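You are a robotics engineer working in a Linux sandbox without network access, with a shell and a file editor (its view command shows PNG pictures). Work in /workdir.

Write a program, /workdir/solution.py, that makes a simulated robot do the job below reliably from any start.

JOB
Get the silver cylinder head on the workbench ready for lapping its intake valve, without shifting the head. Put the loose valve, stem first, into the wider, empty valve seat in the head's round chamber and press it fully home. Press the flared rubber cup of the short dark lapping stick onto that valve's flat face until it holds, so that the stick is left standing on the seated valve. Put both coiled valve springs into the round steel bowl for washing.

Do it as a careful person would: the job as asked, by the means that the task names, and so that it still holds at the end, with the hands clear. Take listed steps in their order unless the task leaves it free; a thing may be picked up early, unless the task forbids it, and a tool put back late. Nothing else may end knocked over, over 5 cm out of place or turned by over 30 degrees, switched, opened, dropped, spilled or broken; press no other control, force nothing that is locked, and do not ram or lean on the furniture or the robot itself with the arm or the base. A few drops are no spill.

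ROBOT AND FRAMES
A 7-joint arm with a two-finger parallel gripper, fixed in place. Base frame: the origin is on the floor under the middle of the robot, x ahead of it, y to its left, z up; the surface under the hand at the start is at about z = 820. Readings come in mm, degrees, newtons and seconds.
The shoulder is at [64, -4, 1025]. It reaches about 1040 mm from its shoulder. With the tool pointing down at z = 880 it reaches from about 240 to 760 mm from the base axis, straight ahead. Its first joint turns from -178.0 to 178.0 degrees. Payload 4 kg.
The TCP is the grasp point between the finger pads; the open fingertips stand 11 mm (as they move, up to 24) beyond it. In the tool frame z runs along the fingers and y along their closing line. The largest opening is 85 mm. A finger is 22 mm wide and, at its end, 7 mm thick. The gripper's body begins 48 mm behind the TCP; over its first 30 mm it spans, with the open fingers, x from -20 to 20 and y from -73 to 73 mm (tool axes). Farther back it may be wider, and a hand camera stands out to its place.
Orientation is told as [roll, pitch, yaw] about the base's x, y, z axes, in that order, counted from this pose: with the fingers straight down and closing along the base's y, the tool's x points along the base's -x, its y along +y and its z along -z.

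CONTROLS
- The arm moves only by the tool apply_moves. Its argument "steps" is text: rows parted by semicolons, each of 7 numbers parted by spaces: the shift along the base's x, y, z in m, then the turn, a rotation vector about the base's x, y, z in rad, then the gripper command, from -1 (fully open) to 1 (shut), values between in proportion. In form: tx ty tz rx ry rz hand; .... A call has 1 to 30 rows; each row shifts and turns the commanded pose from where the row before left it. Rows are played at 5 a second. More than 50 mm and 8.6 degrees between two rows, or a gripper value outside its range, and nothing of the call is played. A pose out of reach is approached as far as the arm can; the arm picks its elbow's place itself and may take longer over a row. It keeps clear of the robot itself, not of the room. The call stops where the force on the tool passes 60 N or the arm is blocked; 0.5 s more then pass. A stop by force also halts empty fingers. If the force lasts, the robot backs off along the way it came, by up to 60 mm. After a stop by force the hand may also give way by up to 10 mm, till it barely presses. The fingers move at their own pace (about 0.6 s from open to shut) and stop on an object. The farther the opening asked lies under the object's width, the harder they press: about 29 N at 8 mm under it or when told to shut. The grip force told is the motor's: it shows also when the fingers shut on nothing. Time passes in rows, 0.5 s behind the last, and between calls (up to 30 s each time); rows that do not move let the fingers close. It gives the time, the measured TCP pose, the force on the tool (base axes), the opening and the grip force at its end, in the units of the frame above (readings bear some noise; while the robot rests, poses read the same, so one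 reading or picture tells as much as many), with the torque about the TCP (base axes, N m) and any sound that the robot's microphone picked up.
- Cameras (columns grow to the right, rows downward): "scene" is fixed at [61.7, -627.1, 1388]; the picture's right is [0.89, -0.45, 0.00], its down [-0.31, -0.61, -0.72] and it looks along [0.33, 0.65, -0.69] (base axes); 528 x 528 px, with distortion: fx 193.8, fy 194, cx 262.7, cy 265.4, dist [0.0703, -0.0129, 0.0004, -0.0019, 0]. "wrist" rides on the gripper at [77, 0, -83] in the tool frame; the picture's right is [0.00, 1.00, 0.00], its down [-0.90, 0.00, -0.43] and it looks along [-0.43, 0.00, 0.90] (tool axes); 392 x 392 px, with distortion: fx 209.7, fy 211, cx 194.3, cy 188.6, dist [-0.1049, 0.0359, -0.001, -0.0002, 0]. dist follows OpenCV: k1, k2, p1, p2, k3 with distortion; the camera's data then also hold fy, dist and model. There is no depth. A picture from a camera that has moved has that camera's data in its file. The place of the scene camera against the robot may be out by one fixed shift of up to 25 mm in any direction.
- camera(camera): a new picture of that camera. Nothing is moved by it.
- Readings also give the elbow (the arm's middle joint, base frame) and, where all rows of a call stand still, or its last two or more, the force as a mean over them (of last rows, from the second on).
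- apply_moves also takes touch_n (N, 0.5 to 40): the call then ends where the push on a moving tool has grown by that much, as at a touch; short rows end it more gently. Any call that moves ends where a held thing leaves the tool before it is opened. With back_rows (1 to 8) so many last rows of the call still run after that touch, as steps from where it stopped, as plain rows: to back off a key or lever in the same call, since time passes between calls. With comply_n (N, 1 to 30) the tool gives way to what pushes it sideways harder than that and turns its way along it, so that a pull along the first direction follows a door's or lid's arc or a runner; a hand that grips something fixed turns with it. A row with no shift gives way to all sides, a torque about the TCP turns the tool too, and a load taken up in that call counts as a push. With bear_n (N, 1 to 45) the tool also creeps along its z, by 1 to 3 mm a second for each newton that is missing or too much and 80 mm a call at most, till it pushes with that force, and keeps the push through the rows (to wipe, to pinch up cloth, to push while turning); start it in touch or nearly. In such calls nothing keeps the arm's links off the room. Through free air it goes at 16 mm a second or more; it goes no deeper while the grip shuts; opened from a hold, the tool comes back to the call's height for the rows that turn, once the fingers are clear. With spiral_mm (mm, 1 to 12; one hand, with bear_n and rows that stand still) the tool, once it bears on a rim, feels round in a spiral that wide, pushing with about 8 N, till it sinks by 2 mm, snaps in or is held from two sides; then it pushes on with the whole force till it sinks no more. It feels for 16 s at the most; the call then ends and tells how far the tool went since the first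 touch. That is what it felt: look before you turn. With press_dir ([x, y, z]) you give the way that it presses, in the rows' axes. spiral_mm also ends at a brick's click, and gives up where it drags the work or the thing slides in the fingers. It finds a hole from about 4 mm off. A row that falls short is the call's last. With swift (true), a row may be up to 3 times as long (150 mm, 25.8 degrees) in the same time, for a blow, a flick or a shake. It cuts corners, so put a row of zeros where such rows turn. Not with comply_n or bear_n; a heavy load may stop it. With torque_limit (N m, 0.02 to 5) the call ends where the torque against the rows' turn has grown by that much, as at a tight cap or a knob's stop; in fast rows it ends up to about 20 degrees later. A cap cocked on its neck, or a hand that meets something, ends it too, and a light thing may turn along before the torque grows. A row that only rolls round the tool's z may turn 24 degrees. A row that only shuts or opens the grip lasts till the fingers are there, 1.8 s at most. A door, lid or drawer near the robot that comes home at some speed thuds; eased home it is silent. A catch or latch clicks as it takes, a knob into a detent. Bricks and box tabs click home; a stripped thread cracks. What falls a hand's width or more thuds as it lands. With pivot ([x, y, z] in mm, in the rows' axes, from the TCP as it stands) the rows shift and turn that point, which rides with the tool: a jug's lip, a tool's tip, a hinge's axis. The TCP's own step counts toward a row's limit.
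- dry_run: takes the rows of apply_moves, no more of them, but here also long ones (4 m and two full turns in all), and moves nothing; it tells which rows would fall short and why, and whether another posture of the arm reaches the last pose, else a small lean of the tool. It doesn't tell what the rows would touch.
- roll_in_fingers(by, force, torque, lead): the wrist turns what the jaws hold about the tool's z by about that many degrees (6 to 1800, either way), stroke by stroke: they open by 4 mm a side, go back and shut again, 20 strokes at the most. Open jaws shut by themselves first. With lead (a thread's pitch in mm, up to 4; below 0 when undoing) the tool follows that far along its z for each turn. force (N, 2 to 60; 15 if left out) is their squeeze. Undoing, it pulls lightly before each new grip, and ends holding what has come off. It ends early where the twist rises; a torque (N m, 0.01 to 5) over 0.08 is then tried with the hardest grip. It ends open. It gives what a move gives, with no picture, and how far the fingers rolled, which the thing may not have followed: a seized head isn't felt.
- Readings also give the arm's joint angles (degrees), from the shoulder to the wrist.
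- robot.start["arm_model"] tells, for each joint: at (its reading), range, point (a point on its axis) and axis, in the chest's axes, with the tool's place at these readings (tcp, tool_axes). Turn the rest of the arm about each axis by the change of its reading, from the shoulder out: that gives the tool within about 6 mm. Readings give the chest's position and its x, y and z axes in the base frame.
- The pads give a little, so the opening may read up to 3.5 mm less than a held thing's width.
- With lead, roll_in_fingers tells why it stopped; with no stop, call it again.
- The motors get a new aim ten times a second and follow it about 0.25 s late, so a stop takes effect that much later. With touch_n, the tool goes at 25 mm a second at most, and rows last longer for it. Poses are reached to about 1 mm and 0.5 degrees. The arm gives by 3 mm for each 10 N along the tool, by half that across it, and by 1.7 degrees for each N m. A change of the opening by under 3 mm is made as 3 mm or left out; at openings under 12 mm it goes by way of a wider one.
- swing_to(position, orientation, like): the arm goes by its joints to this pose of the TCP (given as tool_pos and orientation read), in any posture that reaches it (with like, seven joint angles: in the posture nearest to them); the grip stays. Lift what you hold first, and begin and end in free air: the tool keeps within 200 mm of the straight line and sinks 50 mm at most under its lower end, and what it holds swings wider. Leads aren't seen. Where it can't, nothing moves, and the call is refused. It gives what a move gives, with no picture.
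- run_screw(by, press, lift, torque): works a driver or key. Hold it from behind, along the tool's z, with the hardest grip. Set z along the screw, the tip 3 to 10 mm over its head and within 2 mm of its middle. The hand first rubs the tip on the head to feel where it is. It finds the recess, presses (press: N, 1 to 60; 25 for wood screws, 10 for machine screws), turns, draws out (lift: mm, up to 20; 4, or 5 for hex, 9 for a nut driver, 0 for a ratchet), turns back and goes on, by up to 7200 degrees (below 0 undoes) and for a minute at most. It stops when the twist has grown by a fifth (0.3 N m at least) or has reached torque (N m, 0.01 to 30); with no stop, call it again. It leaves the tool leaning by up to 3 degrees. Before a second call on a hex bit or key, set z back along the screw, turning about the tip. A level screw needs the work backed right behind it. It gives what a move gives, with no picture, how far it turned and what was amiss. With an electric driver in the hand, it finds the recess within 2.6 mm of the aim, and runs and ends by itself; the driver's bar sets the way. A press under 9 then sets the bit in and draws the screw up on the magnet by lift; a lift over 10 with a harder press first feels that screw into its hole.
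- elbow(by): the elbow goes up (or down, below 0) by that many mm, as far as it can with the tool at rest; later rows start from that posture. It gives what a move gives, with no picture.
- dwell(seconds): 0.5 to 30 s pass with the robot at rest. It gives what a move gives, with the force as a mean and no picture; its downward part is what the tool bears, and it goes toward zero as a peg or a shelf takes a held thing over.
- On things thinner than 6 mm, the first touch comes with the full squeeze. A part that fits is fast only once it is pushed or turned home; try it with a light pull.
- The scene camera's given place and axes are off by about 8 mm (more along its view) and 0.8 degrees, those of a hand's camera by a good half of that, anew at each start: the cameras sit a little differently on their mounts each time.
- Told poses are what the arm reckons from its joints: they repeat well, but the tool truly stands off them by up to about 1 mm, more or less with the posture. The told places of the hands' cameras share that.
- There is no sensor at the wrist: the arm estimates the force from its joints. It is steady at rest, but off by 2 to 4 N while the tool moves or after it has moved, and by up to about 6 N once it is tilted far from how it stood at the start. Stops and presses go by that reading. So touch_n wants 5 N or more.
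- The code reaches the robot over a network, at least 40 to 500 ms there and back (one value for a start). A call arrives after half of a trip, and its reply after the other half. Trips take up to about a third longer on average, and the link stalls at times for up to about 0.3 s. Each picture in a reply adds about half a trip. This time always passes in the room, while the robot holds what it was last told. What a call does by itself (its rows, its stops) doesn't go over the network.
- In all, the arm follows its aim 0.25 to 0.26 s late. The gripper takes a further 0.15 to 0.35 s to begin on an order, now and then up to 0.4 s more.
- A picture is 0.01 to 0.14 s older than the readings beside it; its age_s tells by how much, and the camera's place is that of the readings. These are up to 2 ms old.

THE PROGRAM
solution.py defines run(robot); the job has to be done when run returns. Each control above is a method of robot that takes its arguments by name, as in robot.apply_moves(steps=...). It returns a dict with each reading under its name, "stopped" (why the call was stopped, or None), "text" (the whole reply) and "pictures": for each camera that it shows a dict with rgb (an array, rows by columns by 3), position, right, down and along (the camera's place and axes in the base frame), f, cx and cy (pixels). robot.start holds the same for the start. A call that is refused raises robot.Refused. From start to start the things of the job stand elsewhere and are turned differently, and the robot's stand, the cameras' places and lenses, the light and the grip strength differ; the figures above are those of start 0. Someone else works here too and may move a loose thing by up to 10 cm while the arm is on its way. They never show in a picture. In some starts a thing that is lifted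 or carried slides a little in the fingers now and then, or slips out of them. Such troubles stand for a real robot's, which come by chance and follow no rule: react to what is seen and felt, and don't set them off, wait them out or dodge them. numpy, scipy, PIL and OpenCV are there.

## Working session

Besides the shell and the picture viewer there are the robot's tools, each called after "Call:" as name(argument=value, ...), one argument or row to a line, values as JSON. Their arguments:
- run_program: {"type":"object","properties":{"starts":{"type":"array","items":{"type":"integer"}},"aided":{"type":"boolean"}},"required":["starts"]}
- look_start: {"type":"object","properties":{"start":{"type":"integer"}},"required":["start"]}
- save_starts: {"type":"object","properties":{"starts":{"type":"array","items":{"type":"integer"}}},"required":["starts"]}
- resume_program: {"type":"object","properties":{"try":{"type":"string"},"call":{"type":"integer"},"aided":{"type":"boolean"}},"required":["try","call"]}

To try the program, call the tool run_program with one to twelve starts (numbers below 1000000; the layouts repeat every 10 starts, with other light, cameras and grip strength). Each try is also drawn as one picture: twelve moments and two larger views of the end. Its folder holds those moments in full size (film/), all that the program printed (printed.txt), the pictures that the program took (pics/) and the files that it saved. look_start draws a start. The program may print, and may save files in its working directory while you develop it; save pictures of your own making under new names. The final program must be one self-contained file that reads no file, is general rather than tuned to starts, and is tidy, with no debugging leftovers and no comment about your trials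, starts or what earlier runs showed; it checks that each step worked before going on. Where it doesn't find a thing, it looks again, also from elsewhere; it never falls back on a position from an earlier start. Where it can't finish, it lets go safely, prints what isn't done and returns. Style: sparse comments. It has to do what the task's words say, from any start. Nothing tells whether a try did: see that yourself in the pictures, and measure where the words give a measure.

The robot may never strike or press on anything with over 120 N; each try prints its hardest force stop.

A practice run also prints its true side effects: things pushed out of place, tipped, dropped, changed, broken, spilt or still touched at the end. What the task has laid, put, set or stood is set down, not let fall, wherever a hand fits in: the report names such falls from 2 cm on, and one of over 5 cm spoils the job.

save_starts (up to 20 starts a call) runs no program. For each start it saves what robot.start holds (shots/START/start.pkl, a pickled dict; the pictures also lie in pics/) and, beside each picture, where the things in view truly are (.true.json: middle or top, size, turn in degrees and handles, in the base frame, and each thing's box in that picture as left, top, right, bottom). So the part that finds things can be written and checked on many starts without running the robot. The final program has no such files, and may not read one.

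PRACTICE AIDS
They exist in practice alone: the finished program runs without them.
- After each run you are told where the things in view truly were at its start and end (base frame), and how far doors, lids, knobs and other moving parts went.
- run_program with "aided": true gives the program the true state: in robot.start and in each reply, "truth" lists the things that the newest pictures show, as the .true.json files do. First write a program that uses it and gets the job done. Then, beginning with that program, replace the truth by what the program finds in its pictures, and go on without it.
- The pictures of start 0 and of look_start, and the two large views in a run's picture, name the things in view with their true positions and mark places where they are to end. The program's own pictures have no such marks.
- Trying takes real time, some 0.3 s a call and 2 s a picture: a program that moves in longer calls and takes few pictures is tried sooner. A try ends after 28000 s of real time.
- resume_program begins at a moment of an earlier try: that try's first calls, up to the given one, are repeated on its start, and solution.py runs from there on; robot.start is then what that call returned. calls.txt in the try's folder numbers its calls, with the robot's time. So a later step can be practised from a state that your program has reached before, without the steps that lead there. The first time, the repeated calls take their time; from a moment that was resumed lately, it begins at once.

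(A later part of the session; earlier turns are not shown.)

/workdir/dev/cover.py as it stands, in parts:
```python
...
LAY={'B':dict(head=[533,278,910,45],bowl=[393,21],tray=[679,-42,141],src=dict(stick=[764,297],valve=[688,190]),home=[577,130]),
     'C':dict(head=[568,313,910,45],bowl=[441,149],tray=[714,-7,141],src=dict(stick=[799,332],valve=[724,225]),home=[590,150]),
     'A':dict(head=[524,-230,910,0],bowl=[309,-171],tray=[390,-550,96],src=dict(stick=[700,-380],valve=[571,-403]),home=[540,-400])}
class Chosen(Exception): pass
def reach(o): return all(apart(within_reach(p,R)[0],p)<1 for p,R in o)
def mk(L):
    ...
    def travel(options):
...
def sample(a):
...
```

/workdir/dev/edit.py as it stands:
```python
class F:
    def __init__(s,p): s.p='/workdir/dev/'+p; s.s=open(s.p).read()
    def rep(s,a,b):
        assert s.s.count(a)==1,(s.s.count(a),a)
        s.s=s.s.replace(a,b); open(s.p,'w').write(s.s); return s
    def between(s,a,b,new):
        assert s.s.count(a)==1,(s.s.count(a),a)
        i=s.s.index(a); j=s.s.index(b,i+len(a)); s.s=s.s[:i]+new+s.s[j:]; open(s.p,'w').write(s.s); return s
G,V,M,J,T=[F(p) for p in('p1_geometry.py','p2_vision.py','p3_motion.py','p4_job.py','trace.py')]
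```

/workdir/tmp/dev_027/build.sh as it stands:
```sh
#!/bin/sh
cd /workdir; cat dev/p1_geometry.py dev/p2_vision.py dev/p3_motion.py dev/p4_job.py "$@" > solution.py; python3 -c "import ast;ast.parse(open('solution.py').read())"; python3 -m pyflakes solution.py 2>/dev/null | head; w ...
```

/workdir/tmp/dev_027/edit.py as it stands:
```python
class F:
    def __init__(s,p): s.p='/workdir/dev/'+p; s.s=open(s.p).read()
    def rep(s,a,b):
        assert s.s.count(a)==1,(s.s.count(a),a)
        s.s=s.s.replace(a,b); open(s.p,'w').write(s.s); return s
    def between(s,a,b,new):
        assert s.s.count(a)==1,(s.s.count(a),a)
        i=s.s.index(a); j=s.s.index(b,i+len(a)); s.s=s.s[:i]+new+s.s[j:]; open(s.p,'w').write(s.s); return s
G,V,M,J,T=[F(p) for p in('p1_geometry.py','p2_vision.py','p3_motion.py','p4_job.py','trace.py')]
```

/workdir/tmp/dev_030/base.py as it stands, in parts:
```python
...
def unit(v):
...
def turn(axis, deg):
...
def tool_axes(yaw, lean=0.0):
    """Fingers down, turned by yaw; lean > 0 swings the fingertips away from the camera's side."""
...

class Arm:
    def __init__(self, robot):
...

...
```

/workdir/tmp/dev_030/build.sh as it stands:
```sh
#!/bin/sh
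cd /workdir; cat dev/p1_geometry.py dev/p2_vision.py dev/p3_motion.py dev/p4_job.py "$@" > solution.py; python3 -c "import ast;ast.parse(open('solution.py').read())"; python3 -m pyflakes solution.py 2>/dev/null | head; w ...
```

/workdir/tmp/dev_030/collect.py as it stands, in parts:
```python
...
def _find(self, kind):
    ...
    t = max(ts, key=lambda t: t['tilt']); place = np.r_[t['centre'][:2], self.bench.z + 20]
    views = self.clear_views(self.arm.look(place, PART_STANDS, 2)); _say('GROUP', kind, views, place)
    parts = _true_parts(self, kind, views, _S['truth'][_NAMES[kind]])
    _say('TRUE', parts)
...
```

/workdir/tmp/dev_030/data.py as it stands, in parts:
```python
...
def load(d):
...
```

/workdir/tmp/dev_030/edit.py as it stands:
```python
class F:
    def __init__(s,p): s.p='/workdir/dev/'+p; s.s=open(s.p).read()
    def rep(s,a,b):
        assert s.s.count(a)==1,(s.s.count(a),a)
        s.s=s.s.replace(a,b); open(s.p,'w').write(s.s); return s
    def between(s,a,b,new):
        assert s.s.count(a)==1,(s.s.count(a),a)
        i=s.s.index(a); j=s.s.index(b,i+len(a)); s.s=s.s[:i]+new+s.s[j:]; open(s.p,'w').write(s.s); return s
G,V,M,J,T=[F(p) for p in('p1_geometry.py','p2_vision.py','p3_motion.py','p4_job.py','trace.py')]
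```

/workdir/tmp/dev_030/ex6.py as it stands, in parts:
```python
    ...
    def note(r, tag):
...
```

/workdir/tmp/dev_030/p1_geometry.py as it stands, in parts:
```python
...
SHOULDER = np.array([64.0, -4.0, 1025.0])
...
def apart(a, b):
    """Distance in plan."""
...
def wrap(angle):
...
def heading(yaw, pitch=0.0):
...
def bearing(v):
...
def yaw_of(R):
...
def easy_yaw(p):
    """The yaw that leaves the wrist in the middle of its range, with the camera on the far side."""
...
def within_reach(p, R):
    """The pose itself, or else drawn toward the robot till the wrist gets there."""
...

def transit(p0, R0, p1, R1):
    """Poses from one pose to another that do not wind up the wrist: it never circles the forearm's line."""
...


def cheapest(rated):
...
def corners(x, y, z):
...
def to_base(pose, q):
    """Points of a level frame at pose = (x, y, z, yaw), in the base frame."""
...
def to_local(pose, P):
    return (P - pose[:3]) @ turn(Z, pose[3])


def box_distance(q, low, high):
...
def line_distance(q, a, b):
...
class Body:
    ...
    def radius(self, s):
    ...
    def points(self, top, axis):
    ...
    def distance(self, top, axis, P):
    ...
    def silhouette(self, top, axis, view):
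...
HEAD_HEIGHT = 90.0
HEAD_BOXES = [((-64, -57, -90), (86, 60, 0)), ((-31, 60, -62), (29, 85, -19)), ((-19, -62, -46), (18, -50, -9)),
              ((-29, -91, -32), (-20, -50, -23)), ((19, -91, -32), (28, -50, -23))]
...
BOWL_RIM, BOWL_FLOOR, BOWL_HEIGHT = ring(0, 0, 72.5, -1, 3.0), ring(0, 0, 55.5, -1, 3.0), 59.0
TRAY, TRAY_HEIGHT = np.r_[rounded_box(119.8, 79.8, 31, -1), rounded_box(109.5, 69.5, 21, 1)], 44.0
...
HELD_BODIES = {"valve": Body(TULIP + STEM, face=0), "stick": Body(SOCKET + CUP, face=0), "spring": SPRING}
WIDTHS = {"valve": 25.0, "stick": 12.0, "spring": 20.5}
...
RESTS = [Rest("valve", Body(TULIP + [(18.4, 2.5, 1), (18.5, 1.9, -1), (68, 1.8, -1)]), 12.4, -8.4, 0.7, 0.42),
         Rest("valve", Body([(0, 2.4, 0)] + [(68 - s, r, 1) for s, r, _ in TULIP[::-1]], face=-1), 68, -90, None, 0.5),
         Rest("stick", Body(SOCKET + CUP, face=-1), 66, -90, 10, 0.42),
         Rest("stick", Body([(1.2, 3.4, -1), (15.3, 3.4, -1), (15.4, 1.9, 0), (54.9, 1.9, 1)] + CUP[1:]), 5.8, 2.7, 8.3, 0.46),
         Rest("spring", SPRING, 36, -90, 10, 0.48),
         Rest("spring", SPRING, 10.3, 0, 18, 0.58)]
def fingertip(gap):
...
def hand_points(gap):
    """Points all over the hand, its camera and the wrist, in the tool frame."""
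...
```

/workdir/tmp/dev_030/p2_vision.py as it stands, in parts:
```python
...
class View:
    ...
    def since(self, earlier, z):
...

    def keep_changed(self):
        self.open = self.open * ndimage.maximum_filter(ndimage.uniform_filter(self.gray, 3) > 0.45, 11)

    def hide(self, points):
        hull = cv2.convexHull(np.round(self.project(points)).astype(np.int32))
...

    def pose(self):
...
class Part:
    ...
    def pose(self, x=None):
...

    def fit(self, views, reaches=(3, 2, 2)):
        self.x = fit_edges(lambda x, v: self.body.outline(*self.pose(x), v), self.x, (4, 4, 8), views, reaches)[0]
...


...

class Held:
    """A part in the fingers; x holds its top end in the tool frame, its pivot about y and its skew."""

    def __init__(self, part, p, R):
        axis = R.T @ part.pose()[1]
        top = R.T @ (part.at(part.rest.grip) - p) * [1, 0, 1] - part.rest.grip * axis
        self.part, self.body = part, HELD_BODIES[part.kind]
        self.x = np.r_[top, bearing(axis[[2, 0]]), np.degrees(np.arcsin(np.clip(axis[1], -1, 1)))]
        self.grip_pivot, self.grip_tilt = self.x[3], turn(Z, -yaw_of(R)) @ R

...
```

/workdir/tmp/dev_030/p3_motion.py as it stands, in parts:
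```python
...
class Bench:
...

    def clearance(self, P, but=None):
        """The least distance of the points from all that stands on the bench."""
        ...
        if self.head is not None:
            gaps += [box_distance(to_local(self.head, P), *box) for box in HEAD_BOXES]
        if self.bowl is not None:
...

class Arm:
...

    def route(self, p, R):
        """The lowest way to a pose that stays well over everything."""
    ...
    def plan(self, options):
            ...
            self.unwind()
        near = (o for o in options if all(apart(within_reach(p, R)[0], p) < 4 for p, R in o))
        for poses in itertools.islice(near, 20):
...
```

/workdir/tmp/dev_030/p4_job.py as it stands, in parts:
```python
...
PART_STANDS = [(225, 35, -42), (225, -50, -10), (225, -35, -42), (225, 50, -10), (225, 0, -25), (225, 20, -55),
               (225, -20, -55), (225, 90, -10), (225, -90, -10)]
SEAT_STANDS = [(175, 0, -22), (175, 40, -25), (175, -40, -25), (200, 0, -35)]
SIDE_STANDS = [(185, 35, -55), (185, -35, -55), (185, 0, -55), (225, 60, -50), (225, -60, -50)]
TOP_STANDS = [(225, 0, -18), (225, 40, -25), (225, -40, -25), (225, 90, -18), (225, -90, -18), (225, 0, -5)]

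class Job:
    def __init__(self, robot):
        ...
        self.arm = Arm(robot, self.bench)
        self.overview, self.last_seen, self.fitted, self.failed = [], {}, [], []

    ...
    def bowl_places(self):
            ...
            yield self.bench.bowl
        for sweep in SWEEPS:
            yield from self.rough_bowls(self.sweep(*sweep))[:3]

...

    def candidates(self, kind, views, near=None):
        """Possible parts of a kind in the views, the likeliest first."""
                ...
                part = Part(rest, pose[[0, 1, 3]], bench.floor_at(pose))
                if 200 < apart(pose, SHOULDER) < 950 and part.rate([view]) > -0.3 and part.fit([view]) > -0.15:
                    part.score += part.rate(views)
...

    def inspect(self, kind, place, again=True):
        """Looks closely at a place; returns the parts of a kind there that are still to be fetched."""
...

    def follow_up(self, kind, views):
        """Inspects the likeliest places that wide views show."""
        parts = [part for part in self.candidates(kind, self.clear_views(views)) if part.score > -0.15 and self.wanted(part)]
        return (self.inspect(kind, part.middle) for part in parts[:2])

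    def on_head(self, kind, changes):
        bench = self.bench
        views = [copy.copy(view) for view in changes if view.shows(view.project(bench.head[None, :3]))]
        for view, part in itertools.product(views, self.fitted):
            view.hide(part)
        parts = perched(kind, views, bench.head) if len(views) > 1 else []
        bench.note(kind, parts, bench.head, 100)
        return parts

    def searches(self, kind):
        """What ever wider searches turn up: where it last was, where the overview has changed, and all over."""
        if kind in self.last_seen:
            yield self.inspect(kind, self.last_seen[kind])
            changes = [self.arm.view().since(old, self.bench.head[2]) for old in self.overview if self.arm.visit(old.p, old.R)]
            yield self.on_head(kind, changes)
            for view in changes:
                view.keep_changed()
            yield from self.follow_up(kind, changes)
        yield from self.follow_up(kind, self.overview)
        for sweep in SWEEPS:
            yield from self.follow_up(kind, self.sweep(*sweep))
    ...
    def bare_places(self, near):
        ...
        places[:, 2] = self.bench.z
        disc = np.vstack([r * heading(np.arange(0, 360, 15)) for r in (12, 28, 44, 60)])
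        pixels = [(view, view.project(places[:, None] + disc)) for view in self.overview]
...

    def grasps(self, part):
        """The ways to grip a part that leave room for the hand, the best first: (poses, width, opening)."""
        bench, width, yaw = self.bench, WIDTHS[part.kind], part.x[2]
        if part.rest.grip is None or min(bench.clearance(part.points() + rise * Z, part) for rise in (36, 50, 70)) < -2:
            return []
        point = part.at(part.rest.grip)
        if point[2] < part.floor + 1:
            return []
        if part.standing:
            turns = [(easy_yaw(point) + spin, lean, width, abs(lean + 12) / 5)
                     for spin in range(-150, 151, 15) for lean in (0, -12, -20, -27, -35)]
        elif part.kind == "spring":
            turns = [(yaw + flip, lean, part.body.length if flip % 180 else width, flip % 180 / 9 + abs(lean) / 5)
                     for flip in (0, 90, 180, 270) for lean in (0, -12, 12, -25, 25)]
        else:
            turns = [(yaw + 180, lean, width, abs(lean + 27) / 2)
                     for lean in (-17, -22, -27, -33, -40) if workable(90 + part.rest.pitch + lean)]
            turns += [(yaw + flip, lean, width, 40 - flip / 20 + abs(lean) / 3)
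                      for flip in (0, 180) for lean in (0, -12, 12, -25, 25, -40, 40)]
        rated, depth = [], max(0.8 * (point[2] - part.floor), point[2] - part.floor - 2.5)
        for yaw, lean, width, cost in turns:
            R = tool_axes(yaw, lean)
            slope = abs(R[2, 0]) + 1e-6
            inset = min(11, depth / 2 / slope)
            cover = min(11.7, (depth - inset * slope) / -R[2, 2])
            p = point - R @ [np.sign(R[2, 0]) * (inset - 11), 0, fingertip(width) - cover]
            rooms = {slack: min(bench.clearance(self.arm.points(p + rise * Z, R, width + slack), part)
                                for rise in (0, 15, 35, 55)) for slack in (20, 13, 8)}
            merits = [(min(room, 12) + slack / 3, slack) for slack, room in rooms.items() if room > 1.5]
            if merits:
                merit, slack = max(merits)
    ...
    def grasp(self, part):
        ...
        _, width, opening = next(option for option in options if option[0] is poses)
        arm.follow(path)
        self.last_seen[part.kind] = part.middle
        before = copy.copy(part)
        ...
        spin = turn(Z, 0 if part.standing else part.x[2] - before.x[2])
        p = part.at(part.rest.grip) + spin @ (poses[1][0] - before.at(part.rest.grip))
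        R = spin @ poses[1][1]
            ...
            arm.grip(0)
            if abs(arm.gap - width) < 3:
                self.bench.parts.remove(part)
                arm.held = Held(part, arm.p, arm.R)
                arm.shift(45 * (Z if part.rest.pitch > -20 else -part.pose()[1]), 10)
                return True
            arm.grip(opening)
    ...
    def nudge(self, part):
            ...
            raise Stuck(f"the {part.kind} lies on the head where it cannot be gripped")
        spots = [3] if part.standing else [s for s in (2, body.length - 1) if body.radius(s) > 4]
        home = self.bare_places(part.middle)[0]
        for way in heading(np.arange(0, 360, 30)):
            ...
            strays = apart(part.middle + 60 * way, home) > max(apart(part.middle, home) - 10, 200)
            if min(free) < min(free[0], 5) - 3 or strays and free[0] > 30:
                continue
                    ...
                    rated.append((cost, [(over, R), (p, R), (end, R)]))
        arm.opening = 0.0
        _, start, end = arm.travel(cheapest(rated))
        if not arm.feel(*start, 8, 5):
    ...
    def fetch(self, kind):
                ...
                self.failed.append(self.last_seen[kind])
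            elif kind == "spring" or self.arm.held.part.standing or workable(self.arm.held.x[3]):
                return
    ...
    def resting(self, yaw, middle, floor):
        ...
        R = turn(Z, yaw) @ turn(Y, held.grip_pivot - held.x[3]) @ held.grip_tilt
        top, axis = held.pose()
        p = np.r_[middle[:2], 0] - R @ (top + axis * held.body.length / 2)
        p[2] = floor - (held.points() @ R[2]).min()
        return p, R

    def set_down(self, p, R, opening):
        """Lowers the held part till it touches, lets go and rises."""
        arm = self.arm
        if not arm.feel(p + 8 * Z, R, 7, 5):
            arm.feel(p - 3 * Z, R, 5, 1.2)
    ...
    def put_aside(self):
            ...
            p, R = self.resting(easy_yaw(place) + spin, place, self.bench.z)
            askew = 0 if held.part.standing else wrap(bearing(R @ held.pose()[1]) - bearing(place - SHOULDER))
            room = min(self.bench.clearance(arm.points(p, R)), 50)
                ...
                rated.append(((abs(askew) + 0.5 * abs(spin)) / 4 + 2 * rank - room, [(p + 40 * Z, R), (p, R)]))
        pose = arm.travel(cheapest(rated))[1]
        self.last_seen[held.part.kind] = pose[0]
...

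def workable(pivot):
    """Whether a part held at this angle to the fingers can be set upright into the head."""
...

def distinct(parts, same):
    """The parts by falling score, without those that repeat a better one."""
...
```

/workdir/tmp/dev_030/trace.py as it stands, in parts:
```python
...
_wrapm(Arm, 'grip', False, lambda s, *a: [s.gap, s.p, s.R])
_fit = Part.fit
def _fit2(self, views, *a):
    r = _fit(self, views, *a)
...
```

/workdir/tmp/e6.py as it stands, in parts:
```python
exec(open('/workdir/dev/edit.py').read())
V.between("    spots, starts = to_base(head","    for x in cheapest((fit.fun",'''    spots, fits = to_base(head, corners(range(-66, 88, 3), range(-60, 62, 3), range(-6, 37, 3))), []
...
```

View /workdir/tmp/a.png

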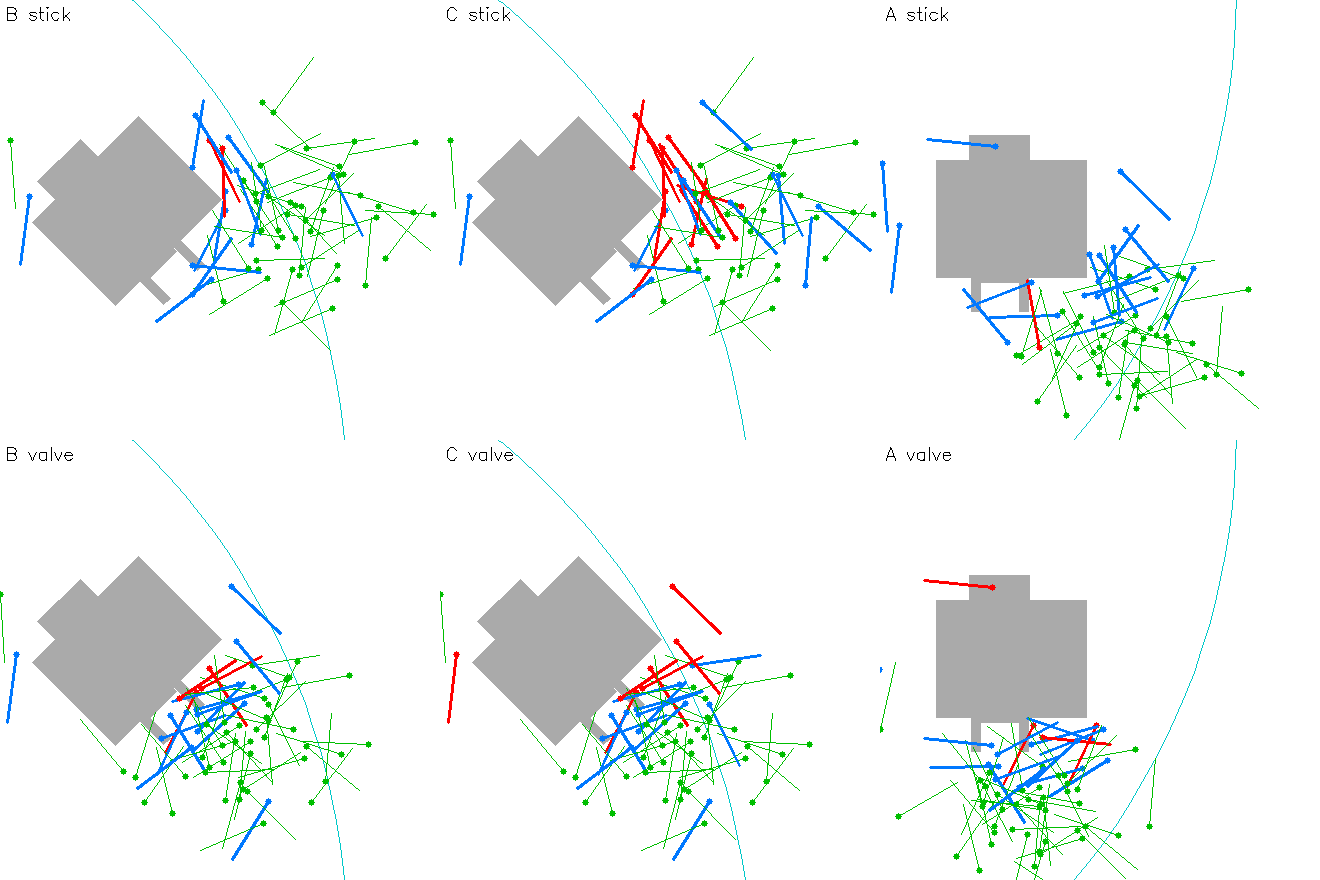

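```bash
cd /workdir; cp tmp/cover.pkl tmp/cover0.pkl; cat > tmp/z4.py <<'E'
exec(open('/workdir/dev/cover.py').read().split('def sample')[0])
res=[r for r in pickle.load(open('/workdir/tmp/cover0.pkl','rb')) if r[2]!='g']
def ok(job,part,s,width,R,h=None,slacks=(13,8)):
    point=part.at(s); h=point[2]-part.floor if h is None else h
    for slack in slacks:
        depth=max(0.8*h,h-2.5)-((width+slack)/2+7.5)*abs(R[2,1])
        if depth<1.8: continue
        slope=abs(R[2,0])+1e-6; inset=min(11,depth/2/slope); cover=min(11.7,(depth-inset*slope)/-R[2,2])
        p=np.r_[point[:2],part.floor+h]-R@[np.sign(R[2,0])*(inset-11),0,fingertip(width)-cover]
        if reach([(p,R),(p+50*Z,R)]) and min(job.bench.clearance(job.arm.points(p+r*Z,R,width+slack),part) for r in(0,15,35,55))>1.5: return True
    return False
def work(r):
    (l,k,seed),x,c,_=r; job=mk(LAY[l]); part=Part(next(r for r in RESTS if r.kind==k and r.pitch>-90),x,820); job.bench.parts=[part]; b=job.bench
    if min(b.clearance(part.points()+rise*Z,part) for rise in(36,50,70))<-2: return l,k,c,'under'
    out=[]; yaw=x[2]; L=(0,-12,12,-25,25,-40,40); W=WIDTHS[k]
    others={'valve':[(25,5),(45,5)],'stick':[(35,7.4),(59,14)]}[k]
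    if any(ok(job,part,s,w,tool_axes(yaw+f,le)) for s,w in others for f in(0,180) for le in L): out.append('along')
    if any(ok(job,part,s,w,turn(heading(yaw),ro)@tool_axes(yaw+f,le)) for s,w in [(part.rest.grip,W)] for f in(0,180) for le in L for ro in(-10,10)): out.append('roll')
    if any(ok(job,part,s,w,turn(heading(yaw),ro)@tool_axes(yaw+f,le)) for s,w in others for f in(0,180) for le in L for ro in(-12,12)): out.append('along+roll')
    if any(ok(job,part,part.body.length/2,part.body.length,tool_axes(yaw+f,le),h=5.8 if k=='stick' else 2.5) for f in(90,270) for le in L): out.append('ends')
    return l,k,c,' '.join(out)
if __name__=='__main__':
    with Pool(2) as P: out=P.map(work,res,2)
    from collections import Counter
    for k in('stick','valve'):
        o=[a for a in out if a[1]==k]; print(k,len(o),Counter(a[3] for a in o).most_common())
        print('   neither:',Counter(a[3] for a in o if a[2]=='-').most_common())
E
time OMP_NUM_THREADS=1 OPENBLAS_NUM_THREADS=1 timeout 570 python3 tmp/z4.py
```

```text
stick 56 [('', 9), ('along along+roll ends', 9), ('roll along+roll ends', 7), ('ends', 7), ('under', 5), ('along along+roll', 5), ('along roll along+roll ends', 4), ('along+roll', 3), ('roll', 2), ('roll along+roll', 2), ('along+roll ends', 2), ('along roll along+roll', 1)]
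   neither: [('', 7), ('roll along+roll', 2), ('along roll along+roll', 1), ('roll', 1), ('along+roll', 1), ('ends', 1), ('roll along+roll ends', 1), ('under', 1)]
valve 54 [('under', 16), ('', 10), ('along along+roll', 5), ('along along+roll ends', 5), ('along roll along+roll ends', 5), ('roll along+roll ends', 4), ('along', 2), ('roll ends', 2), ('roll', 2), ('ends', 1), ('along+roll ends', 1), ('along roll ends', 1)]
   neither: [('under', 7), ('along along+roll', 4), ('', 4), ('along along+roll ends', 1)]
real	0m29.154s
user	0m55.426s
sys	0m0.150s
```

```bash
cd /workdir; cat > tmp/e7.py <<'E'
exec(open('/workdir/dev/edit.py').read())
# ---- vision
V.rep('''    def fit(self, views, reaches=(3, 2, 2)):''','''    def newness(self, changes):
        """How much of its shape has changed, in views of what has changed; a single view counts for less."""
        masks = [(self.body.silhouette(*self.pose(), view), view) for view in changes]
        shares = [np.average(view.gray, weights=mask) for mask, view in masks if (mask * view.open).sum() > 0.5 * mask.sum()]
        return sum(shares) / max(len(shares), 1.6)

    def fit(self, views, reaches=(3, 2, 2)):''')
V.between('''    def keep_changed(self):''','''    def hide(''','''    def only_changed(self):
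        view = copy.copy(self)
        view.open = self.open * ndimage.maximum_filter(ndimage.uniform_filter(self.gray, 3) > 0.45, 11)
        return view

''')
V.between('''    def __init__(self, part, p, R):
        axis = R.T''','''        self.x = np.r_[top''','''    def __init__(self, part, hold, p, R):
        axis = R.T @ part.pose()[1]
        top = R.T @ (part.at(hold.s) - p) * [1, 0, 1] - hold.s * axis
        self.part, self.body, self.serves = part, HELD_BODIES[part.kind], hold.serves
''')
V.rep('''class Held:
''','''# A way to hold a part: where along it, its width there, the tool's axes,
# and whether that serves the job or only to move the part elsewhere.
Hold = namedtuple("Hold", "s width R serves")


def holds(part):
    """Yields (cost, hold) for the ways to hold a part as it rests."""
    grip, width, yaw = part.rest.grip, WIDTHS[part.kind], part.x[2]
    if part.standing:
        for spin, lean in itertools.product(range(-150, 151, 15), (0, -12, -20, -27, -35)):
            yield abs(lean + 12) / 5, Hold(grip, width, tool_axes(easy_yaw(part.middle) + spin, lean), True)
    elif part.kind == "spring":
        for flip, lean in itertools.product((0, 90, 180, 270), (0, -12, 12, -25, 25)):
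            span = part.body.length if flip % 180 else width
            yield flip % 180 / 9 + abs(lean) / 5, Hold(grip, span, tool_axes(yaw + flip, lean), True)
    else:
        for lean in (-17, -22, -27, -33, -40):
            if 38 < 90 + part.rest.pitch + lean < 73:  # only at such angles can it be set upright into the head
                yield abs(lean + 27) / 2, Hold(grip, width, tool_axes(yaw + 180, lean), True)
        for s, flip, lean, roll in itertools.product((grip, 30, 43), (0, 180), (0, -12, 12, -25, 25, -40, 40), (0, -12, 12)):
            span = width if s == grip else 2 * HELD_BODIES[part.kind].radius(s)
            cost = 40 + 12 * (s != grip) - flip / 20 + abs(lean) / 3 + abs(roll)
            yield cost, Hold(s, span, turn(heading(yaw), roll) @ tool_axes(yaw + flip, lean), False)


class Held:
''')
# ---- motion
M.rep('''    def clearance(self, P, but=None):''','''    def outside_head(self, P):
        return np.min([box_distance(to_local(self.head, P), *box) for box in HEAD_BOXES], 0)

    def clearance(self, P, but=None):''')
M.rep('''            gaps += [box_distance(to_local(self.head, P), *box) for box in HEAD_BOXES]''','''            gaps.append(self.outside_head(P))''')
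# ---- job
J.rep('''(225, -20, -55), (225, 90, -10), (225, -90, -10)]''','''(225, -20, -55), (225, 90, -10), (225, -90, -10), (190, 0, 0), (190, 80, -45), (190, -80, -45)]''')
J.rep('''self.overview, self.last_seen, self.fitted, self.failed = [], {}, [], []''','''self.overview, self.last_seen, self.fitted, self.failed, self.checked = [], {}, [], [], []''')
J.rep('''if 200 < apart(pose, SHOULDER) < 950 and part.rate''','''if self.plausible(pose) and part.rate''')
J.rep('''    def candidates(self, kind''','''    def plausible(self, place):
        return 200 < apart(place, SHOULDER) < 950 and apart(place, self.bench.head) < 560

    def candidates(self, kind''')
J.rep('''        views = self.clear_views(self.arm.look(place, PART_STANDS, 2))
''','''        stands = sorted(PART_STANDS, key=lambda stand: -min(bench.outside_head(self.sight_line(place, stand)), 50))
        views = self.clear_views(self.arm.look(place, stands, 2))
''')
J.rep('''    def inspect(self, kind''','''    def sight_line(self, place, stand):
        """Where the line of sight from a stand to a place passes the height of the head's top."""
        p, R = self.arm.aim(place, *stand)
        ray = p + R @ self.arm.camera.place - place
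        return place + ray * (self.bench.head[2] - place[2]) / ray[2]

    def inspect(self, kind''')
J.between('''    def follow_up(self, kind, views):''','''    def on_head(''','''    def follow_up(self, kind, views):
        """Inspects the likeliest places that wide views show, each of them once."""
        parts = [part for part in self.candidates(kind, self.clear_views(views)) if part.score > -0.15 and self.wanted(part)
                 and not any(other.kind == kind and apart(other.middle, part.middle) < 15 for other in self.checked)]
        for part in parts[:2]:
            self.checked.append(part)
            yield self.inspect(kind, part.middle)

    def turned_up(self, kind, changes):
        """Inspects the parts that are new in the overview; one that is plainly new counts even if it looks unusual."""
        parts = self.candidates(kind, self.clear_views(view.only_changed() for view in changes))
        for part in parts:
            part.score += part.newness(changes)
        for part in distinct([p for p in parts if p.score > 0.3 and self.wanted(p)], lambda a, b: apart(a.middle, b.middle) < 60)[:2]:
            yield self.inspect(kind, part.middle)
            if part.newness(changes) > 0.65:
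                self.bench.note(kind, [part], part.middle, 15)
                yield [part]

''')
J.between('''        """What ever wider searches turn up''','''        for sweep in SWEEPS:
            yield from self.follow_up''','''        """What ever wider searches turn up: where it last was, where the overview has changed, and all over."""
        if kind in self.last_seen:
            yield self.inspect(kind, self.last_seen[kind])
            changes = [self.arm.view().since(old, self.bench.head[2]) for old in self.overview if self.arm.visit(old.p, old.R)]
            yield self.on_head(kind, changes)
            yield from self.turned_up(kind, changes)
        yield from self.follow_up(kind, self.overview)
        for place in to_base(self.bench.head, BESIDE_HEAD):
            yield self.inspect(kind, place)
''')
J.rep('''TOP_STANDS = [''','''BESIDE_HEAD = [(0, -85, 0), (110, 0, 0), (0, 105, 0), (-90, 0, 0)]
TOP_STANDS = [''')
J.rep('''for r in (12, 28, 44, 60)])''','''for r in (12, 25, 40, 55, 75, 100)])''')
J.between('''    def grasps(self, part):''','''        arm.follow(path)
        self.last_seen[part.kind]''','''    def grasps(self, part):
        """The ways to grip a part that leave room for the hand, the best first: (poses, hold, opening)."""
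        bench, rated = self.bench, []
        if part.rest.grip is None or min(bench.clearance(part.points() + rise * Z, part) for rise in (36, 50, 70)) < -2:
            return []
        for (cost, hold), slack in itertools.product(holds(part), (20, 13, 8)):
            point, R, opening = part.at(hold.s), hold.R, hold.width + slack
            height, slope = point[2] - part.floor, abs(R[2, 0]) + 1e-6
            depth = max(0.8 * height, height - 2.5) - (opening / 2 + 7.5) * abs(R[2, 1])
            if depth < (0.8 if hold.serves else 2.2):
                continue
            inset = min(11, depth / 2 / slope)
            cover = min(11.7, (depth - inset * slope) / -R[2, 2])
            p = point - R @ [np.sign(R[2, 0]) * (inset - 11), 0, fingertip(hold.width) - cover]
            room = min(bench.clearance(self.arm.points(p + rise * Z, R, opening), part) for rise in (0, 15, 35, 55))
            if room > 1.5:
                cost += abs(wrap(yaw_of(R) - easy_yaw(point))) / 40 - min(room, 12) - slack / 3
                rated.append((cost, ([(p + 50 * Z, R), (p, R)], hold, opening)))
        return list({id(hold): (poses, hold, opening) for poses, hold, opening in cheapest(rated)[::-1]}.values())

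    def grasp(self, part):
        """Takes a part up; None if there is no way to grip it, False if the try failed."""
        arm = self.arm
        options = self.grasps(part)
        arm.opening = WIDTHS[part.kind] + 20
        path, poses = arm.plan(option[0] for option in options)
        if path is None:
            return None
        _, hold, opening = next(option for option in options if option[0] is poses)
''')
J.rep('''        return list({id(hold): (poses, hold, opening) for poses, hold, opening in cheapest(rated)[::-1]}.values())
''','''        options = cheapest(rated)
        return [option for i, option in enumerate(options) if not any(option[1] is other[1] for other in options[:i])]
''')
J.rep('''p = part.at(part.rest.grip) + spin @ (poses[1][0] - before.at(part.rest.grip))''','''p = part.at(hold.s) + spin @ (poses[1][0] - before.at(hold.s))''')
J.rep('''abs(arm.gap - width) < 3:''','''abs(arm.gap - hold.width) < 3:''')
J.rep('''Held(part, arm.p, arm.R)''','''Held(part, hold, arm.p, arm.R)''')
J.rep('''elif kind == "spring" or self.arm.held.part.standing or workable(self.arm.held.x[3]):''','''elif self.arm.held.serves:''')
J.between('''def workable(pivot):''','''def distinct(''','')
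E
python3 tmp/e7.py; grep -n "workable" dev/p*.py
```

```text
(no output)
```

```bash
cd /workdir; cat > tmp/e8.py <<'E'
exec(open('/workdir/dev/edit.py').read())
J.rep('''        if part.rest.grip is None or min(bench.clearance(part.points() + rise * Z, part) for rise in (36, 50, 70)) < -2:
            return []
''','')
V.rep('''    if part.standing:
        for spin, lean in''','''    if grip is None:
        return
    if part.standing:
        for spin, lean in''')
J.rep('''    def grasp(self, part):''','''    def way_out(self, part):
        """The sideways shift that a part needs before it is lifted: none, unless it lies under something."""
        def headroom(shift):
            return min(self.bench.clearance(part.points() + shift + rise * Z, part) for rise in (36, 50, 70))

        if headroom(0) > -2:
            return np.zeros(3)
        return 3 * Z + max(45 * heading(np.arange(0, 360, 30)), key=lambda shift: headroom(shift) + headroom(shift / 2))

    def grasp(self, part):''')
J.rep('''                arm.shift(45 * (Z if part.rest.pitch > -20 else -part.pose()[1]), 10)
''','''                free, up = arm.p + self.way_out(part), Z if part.rest.pitch > -20 else -part.pose()[1]
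                arm.follow([(free, arm.R), (free + 45 * up, arm.R)], 10)
''')
J.between('''            if min(free) < min(free[0], 5) - 3''','''        arm.opening = 0.0
        _, start, end''','''            if min(free) < min(free[0], 5) - 1 or strays and free[0] > 30:
                continue
            for s, spin, lean, roll in itertools.product(spots, range(-120, 121, 30), (0, -25, -45), (0, -25, 25)):
                point = part.at(s)
                R = tool_axes(easy_yaw(point) + spin, lean) @ turn(X, roll)
                tips = corners((-11, 11), (-7.5, 7.5), (fingertip(0),)) @ R.T
                p = point - tips.mean(0) - way * (body.radius(s) + np.ptp(tips @ way) / 2 + 5)
                p[2] = max(part.floor + 2, point[2] - 8) - tips[:, 2].min()
                over = p - 60 * R[:, 2]
                room = reachable(p, R) and min(bench.clearance(arm.points(q, R, 0)) for q in [*np.linspace(p, over, 4), over + 40 * Z])
                if room > 2:
                    ahead = np.cumprod([reachable(q, R) and bench.clearance(arm.points(q, R, 0), part) > 2
                                        for q in p + np.outer((17, 34, 51, 68), way)]).sum()
                    cost = (abs(spin) / 4 - lean + 2 * abs(roll)) / 5 - min(room, 8) - 5 * ahead
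                    cost -= np.minimum(free, 60).mean() / 1.5 + 10 * way @ unit(home - point)
                    if ahead > 1:
                        rated.append((cost, [(over, R), (p, R), (p + 17 * ahead * way, R)]))
''')
G.rep('''def transit(''','''def reachable(p, R):
    return apart(within_reach(p, R)[0], p) < 4


def transit(''')
M.rep('''all(apart(within_reach(p, R)[0], p) < 4 for p, R in o)''','''all(reachable(*pose) for pose in o)''')
J.between('''            askew = 0 if held.part.standing''','''        pose = arm.travel(cheapest(rated))[1]''','''            top, axis = held.pose()
            room, askew = self.bench.clearance(arm.points(p, R)), wrap(bearing(R @ axis) - bearing(place - SHOULDER))
            regrip = arm.points(p + R @ top + 15 * Z, tool_axes(bearing(R @ axis) + 180, -27), 40)
            cost = abs(spin) / 8 + 2 * rank - min(room, 30)
            if not held.part.standing:
                cost += abs(askew) / 4 - min(self.bench.clearance(regrip), 30)
            if room > 5:
                rated.append((cost, [(p + 40 * Z, R), (p, R)]))
''')
E
python3 tmp/e8.py; sed -i 's/<1 for p,R in o/<2 for p,R in o/' dev/cover.py; time OMP_NUM_THREADS=1 OPENBLAS_NUM_THREADS=1 timeout 570 python3 dev/cover.py 60
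```

```text
real	9m30.034s
user	0m1.617s
sys	0m0.587s
```

View /workdir/tmp/a.png

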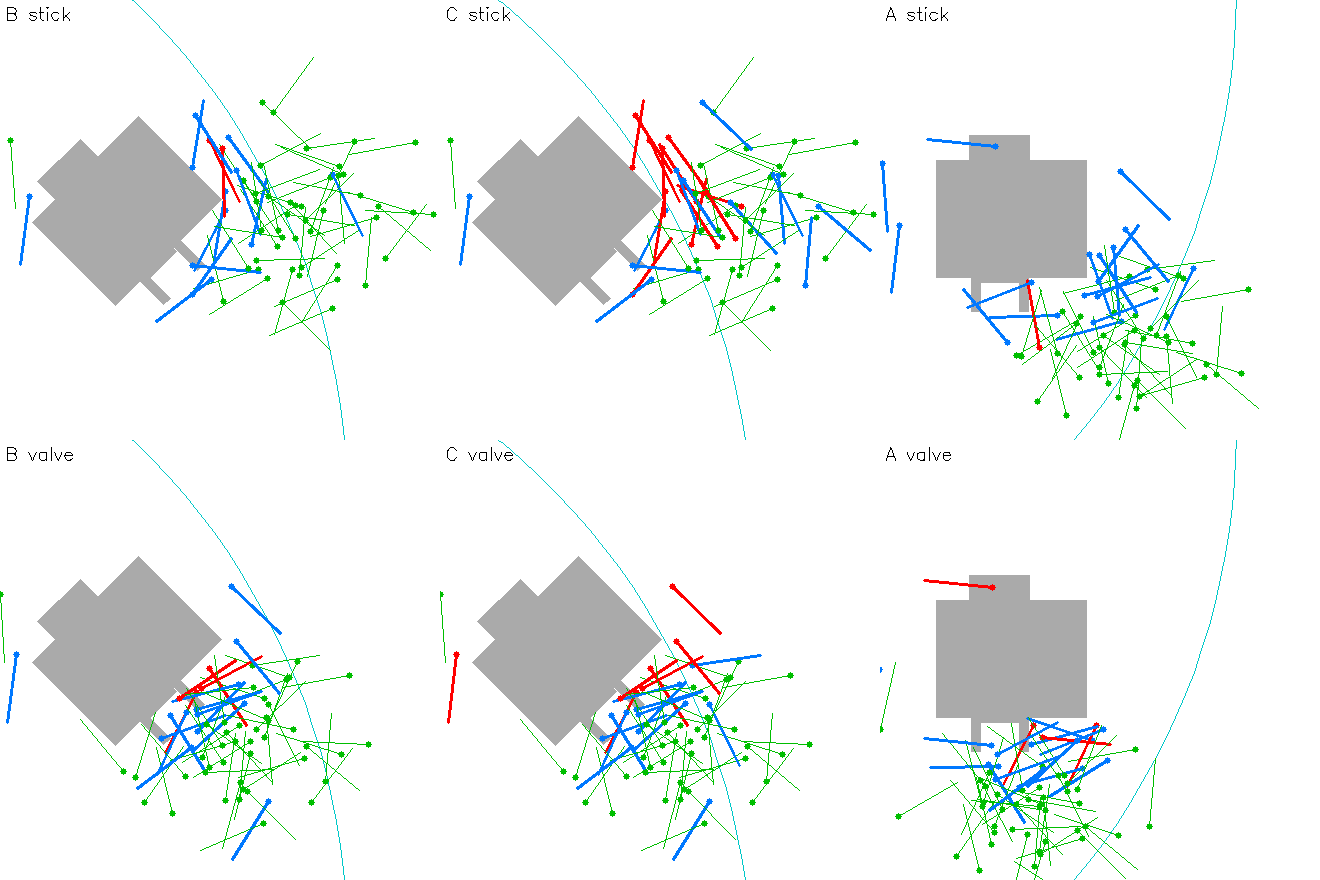

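```bash
cd /workdir; pkill -f cover.py; cat > tmp/z5.py <<'E'
exec(open('/workdir/dev/cover.py').read().split("if __name__")[0])
import time,cProfile,pstats
print(len(hand_points(0)),len(hand_points(40)))
old=pickle.load(open('/workdir/tmp/cover0.pkl','rb'))
a=[r[0] for r in old if r[2]=='-'][:2]
pr=cProfile.Profile(); pr.enable()
for x in a:
    t=time.time(); print(sample(x)[2],time.time()-t)
pr.disable(); pstats.Stats(pr).sort_stats('cumtime').print_stats(14)
E
OMP_NUM_THREADS=1 OPENBLAS_NUM_THREADS=1 python3 tmp/z5.py | cut -c1-150
```

```text
939 1023
n 18.428344011306763
- 14.599371671676636
         2244068 function calls (2238240 primitive calls) in 33.027 seconds

   Ordered by: cumulative time
   List reduced from 191 to 14 due to restriction <14>

   ncalls  tottime  percall  cumtime  percall filename:lineno(function)
        2    0.001    0.000   33.028   16.514 <string>:18(sample)
8324/2498    0.098    0.000   30.303    0.012 {built-in method builtins.min}
     6086    1.165    0.000   30.086    0.005 <string>:668(clearance)
        2    0.163    0.081   24.072   12.036 <string>:1138(nudge)
     4860    0.060    0.000   21.649    0.004 <string>:1157(<genexpr>)
     6086    0.404    0.000   15.479    0.003 <string>:665(outside_head)
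    36516    3.826    0.000   10.301    0.000 <string>:121(box_distance)
        2    0.037    0.018    8.945    4.473 <string>:1074(grasps)
     2220    0.043    0.000    8.621    0.004 <string>:1086(<genexpr>)
   189556    7.743    0.000    7.743    0.000 {method 'reduce' of 'numpy.ufunc' objects}
    36516    1.874    0.000    7.406    0.000 <string>:117(to_local)
    40447    0.580    0.000    6.045    0.000 <string>:52(turn)
    36516    0.119    0.000    3.870    0.000 {method 'max' of 'numpy.ndarray' objects}
```

```bash
cd /workdir; cat > tmp/e9.py <<'E'
exec(open('/workdir/dev/edit.py').read())
G.rep('''    return (P - pose[:3]) @ turn(Z, pose[3])''','''    return np.asfortranarray((P - pose[:3]) @ turn(Z, pose[3]))''')
M.rep('''        return np.min([box_distance(to_local(self.head, P), *box) for box in HEAD_BOXES], 0)''','''        q = to_local(self.head, P)
        return np.min([box_distance(q, *box) for box in HEAD_BOXES], 0)''')
M.between('''    def clearance(self, P, but=None):''','''class Arm:''','''    def clearance(self, P, but=None):
        """The least distance of the points from all that stands on the bench, as far as it is under 65."""
        gaps = [np.linalg.norm(P - self.scene_camera, axis=1) - 120]
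        P = P[P[:, 2] < self.z + HEAD_HEIGHT + 65]
        low, high = P.min(0, initial=1e4), P.max(0, initial=-1e4)

        def near(place, size):
            return place is not None and box_distance(place[:3], low, high) < size + 65

        if near(self.head, 140):
            gaps.append(self.outside_head(P))
        if near(self.bowl, 90):
            out = np.hypot(*(P - self.bowl[:3]).T[:2])
            gaps.append(line_distance(np.c_[out, P[:, 2] - self.z], (59, 4), (69, BOWL_HEIGHT - 3)) - 4)
        if near(self.tray, 150):
            gaps.append(line_distance(np.c_[self.outside_tray(P), P[:, 2] - self.z], (-17, 2), (-5, TRAY_HEIGHT - 3)) - 4)
        gaps += [part.body.distance(*part.pose(), P) for part in self.parts if part is not but and near(part.middle, 40)]
        return float(min(gap.min(initial=65) for gap in gaps))


''')
J.rep('''                room = reachable(p, R) and min(bench.clearance(arm.points(q, R, 0)) for q in [*np.linspace(p, over, 4), over + 40 * Z])
                if room > 2:
                    ahead = np.cumprod([reachable(q, R) and bench.clearance(arm.points(q, R, 0), part) > 2
                                        for q in p + np.outer((17, 34, 51, 68), way)]).sum()
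                    cost = (abs(spin) / 4 - lean + 2 * abs(roll)) / 5 - min(room, 8) - 5 * ahead
                    cost -= np.minimum(free, 60).mean() / 1.5 + 10 * way @ unit(home - point)
                    if ahead > 1:
                        rated.append((cost, [(over, R), (p, R), (p + 17 * ahead * way, R)]))
''','''                ahead = len(list(itertools.takewhile(lambda q: arm.fits(q, R, 0, part), p + np.outer(range(0, 69, 17), way)))) - 1
                if ahead > 1 and all(arm.fits(q, R, 0) for q in [*np.linspace(p, over, 4), over + 40 * Z]):
                    cost = abs(spin) / 20 - lean / 5 + abs(roll) / 2.5 - 5 * ahead - min(bench.clearance(arm.points(p, R, 0)), 8)
                    cost -= np.mean(free) / 1.5 + 10 * way @ unit(home - point)
                    rated.append((cost, [(over, R), (p, R), (p + 17 * ahead * way, R)]))
''')
M.rep('''    def route(self, p, R):''','''    def fits(self, p, R, opening, but=None):
        return reachable(p, R) and self.bench.clearance(self.points(p, R, opening), but) > 2

    def route(self, p, R):''')
E
python3 tmp/e9.py; OMP_NUM_THREADS=1 OPENBLAS_NUM_THREADS=1 python3 tmp/z5.py | cut -c1-150
```

```text
939 1023
n 3.8578081130981445
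- 3.014151096343994
         768927 function calls (767149 primitive calls) in 6.872 seconds

   Ordered by: cumulative time
   List reduced from 191 to 14 due to restriction <14>

   ncalls  tottime  percall  cumtime  percall filename:lineno(function)
        2    0.001    0.001    6.872    3.436 <string>:18(sample)
     2851    0.450    0.000    4.356    0.002 <string>:669(clearance)
        2    0.039    0.020    3.591    1.796 <string>:1084(grasps)
        2    0.158    0.079    3.273    1.637 <string>:1148(nudge)
4251/2475    0.025    0.000    3.269    0.001 {built-in method builtins.min}
     2220    0.039    0.000    3.227    0.001 <string>:1096(<genexpr>)
     2851    0.094    0.000    2.339    0.001 <string>:665(outside_head)
     1194    0.017    0.000    1.859    0.002 <string>:785(fits)
    23361    1.003    0.000    1.796    0.000 <string>:121(box_distance)
     1137    0.005    0.000    1.681    0.001 <string>:1167(<lambda>)
     7272    0.110    0.000    1.130    0.000 <string>:52(turn)
    80569    0.991    0.000    0.991    0.000 {method 'reduce' of 'numpy.ufunc' objects}
     3341    0.190    0.000    0.828    0.000 <string>:117(to_local)
```

```bash
cd /workdir; time OMP_NUM_THREADS=1 OPENBLAS_NUM_THREADS=1 timeout 570 python3 dev/cover.py 60
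```

```text
B stick {'g': 51, 'n': 8, '-': 1}
C stick {'g': 48, 'n': 8, '-': 4}
A stick {'g': 55, 'n': 5, '-': 0}
B valve {'g': 55, 'n': 3, '-': 2}
C valve {'g': 54, 'n': 3, '-': 3}
A valve {'g': 53, 'n': 5, '-': 2}
real	6m57.587s
user	12m58.092s
sys	0m0.556s
```

View /workdir/tmp/a.png

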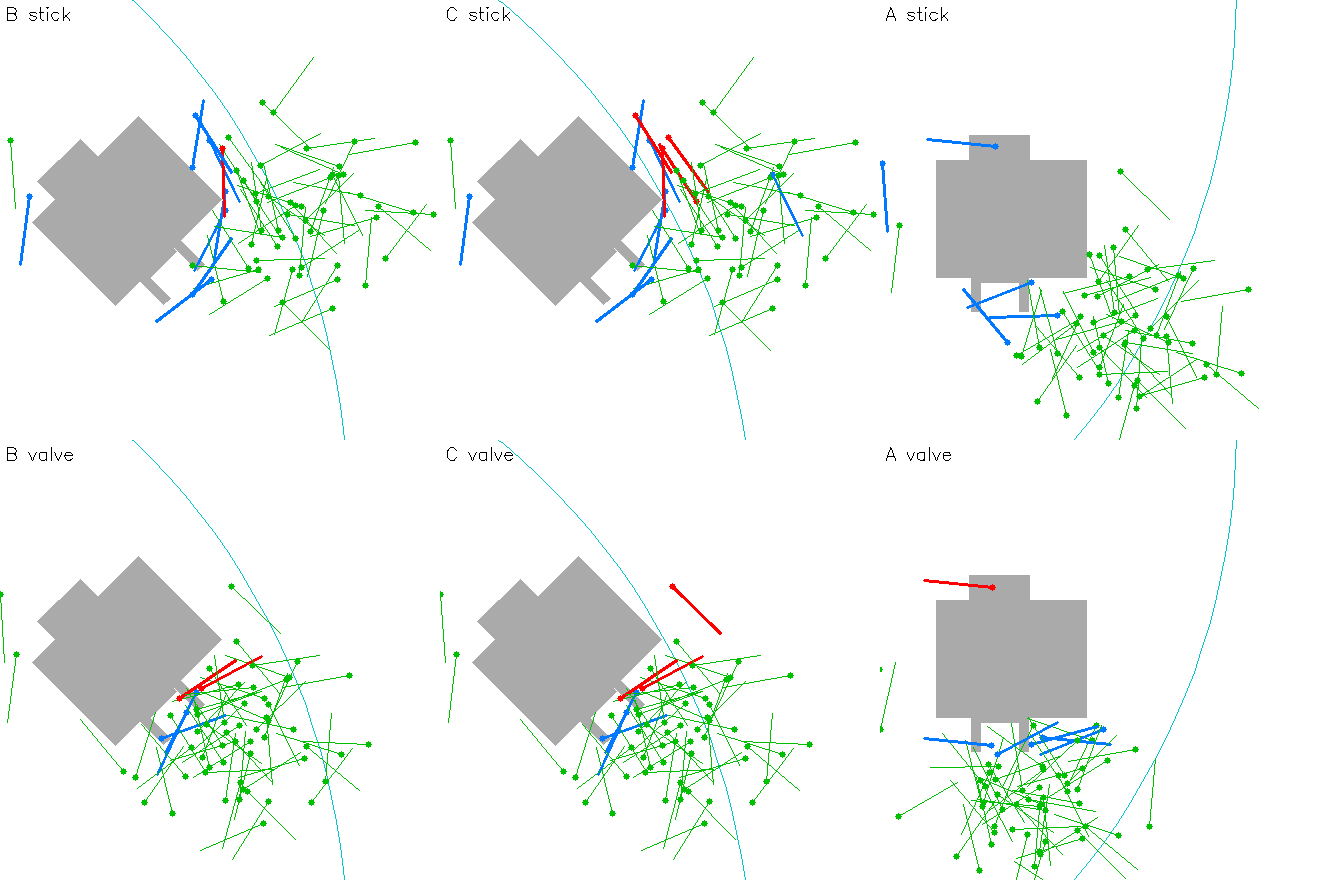

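```bash
cd /workdir; cat > tmp/e10.py <<'E'
exec(open('/workdir/dev/edit.py').read())
J.rep('''        spots = [3] if part.standing else [s for s in (2, body.length - 1) if body.radius(s) > 4]
''','''        spots = [3] if part.standing else [2, body.length - 1]
''')
J.rep('''cost -= np.mean(free) / 1.5 + 10 * way @ unit(home - point)''','''cost -= np.mean(free) / 1.5 + 10 * way @ unit(home - point) + 6 * min(body.radius(s), 5)''')
T.rep('''_fit = Part.fit
''','''_hi = Held.__init__
def _hi2(self, part, hold, p, R):
    _hi(self, part, hold, p, R); _say('HOLD s', hold.s, hold.serves, 'roll', np.degrees(np.arcsin(hold.R[2, 1])))
Held.__init__ = _hi2
_wrapm(Job, 'way_out', False)
_wrapm(Part, 'newness', False, lambda s, *a: [s])
_fit = Part.fit
''')
E
python3 tmp/e10.py; dev/build.sh dev/trace.py dev/force.py
```

```text
1563 solution.py
```

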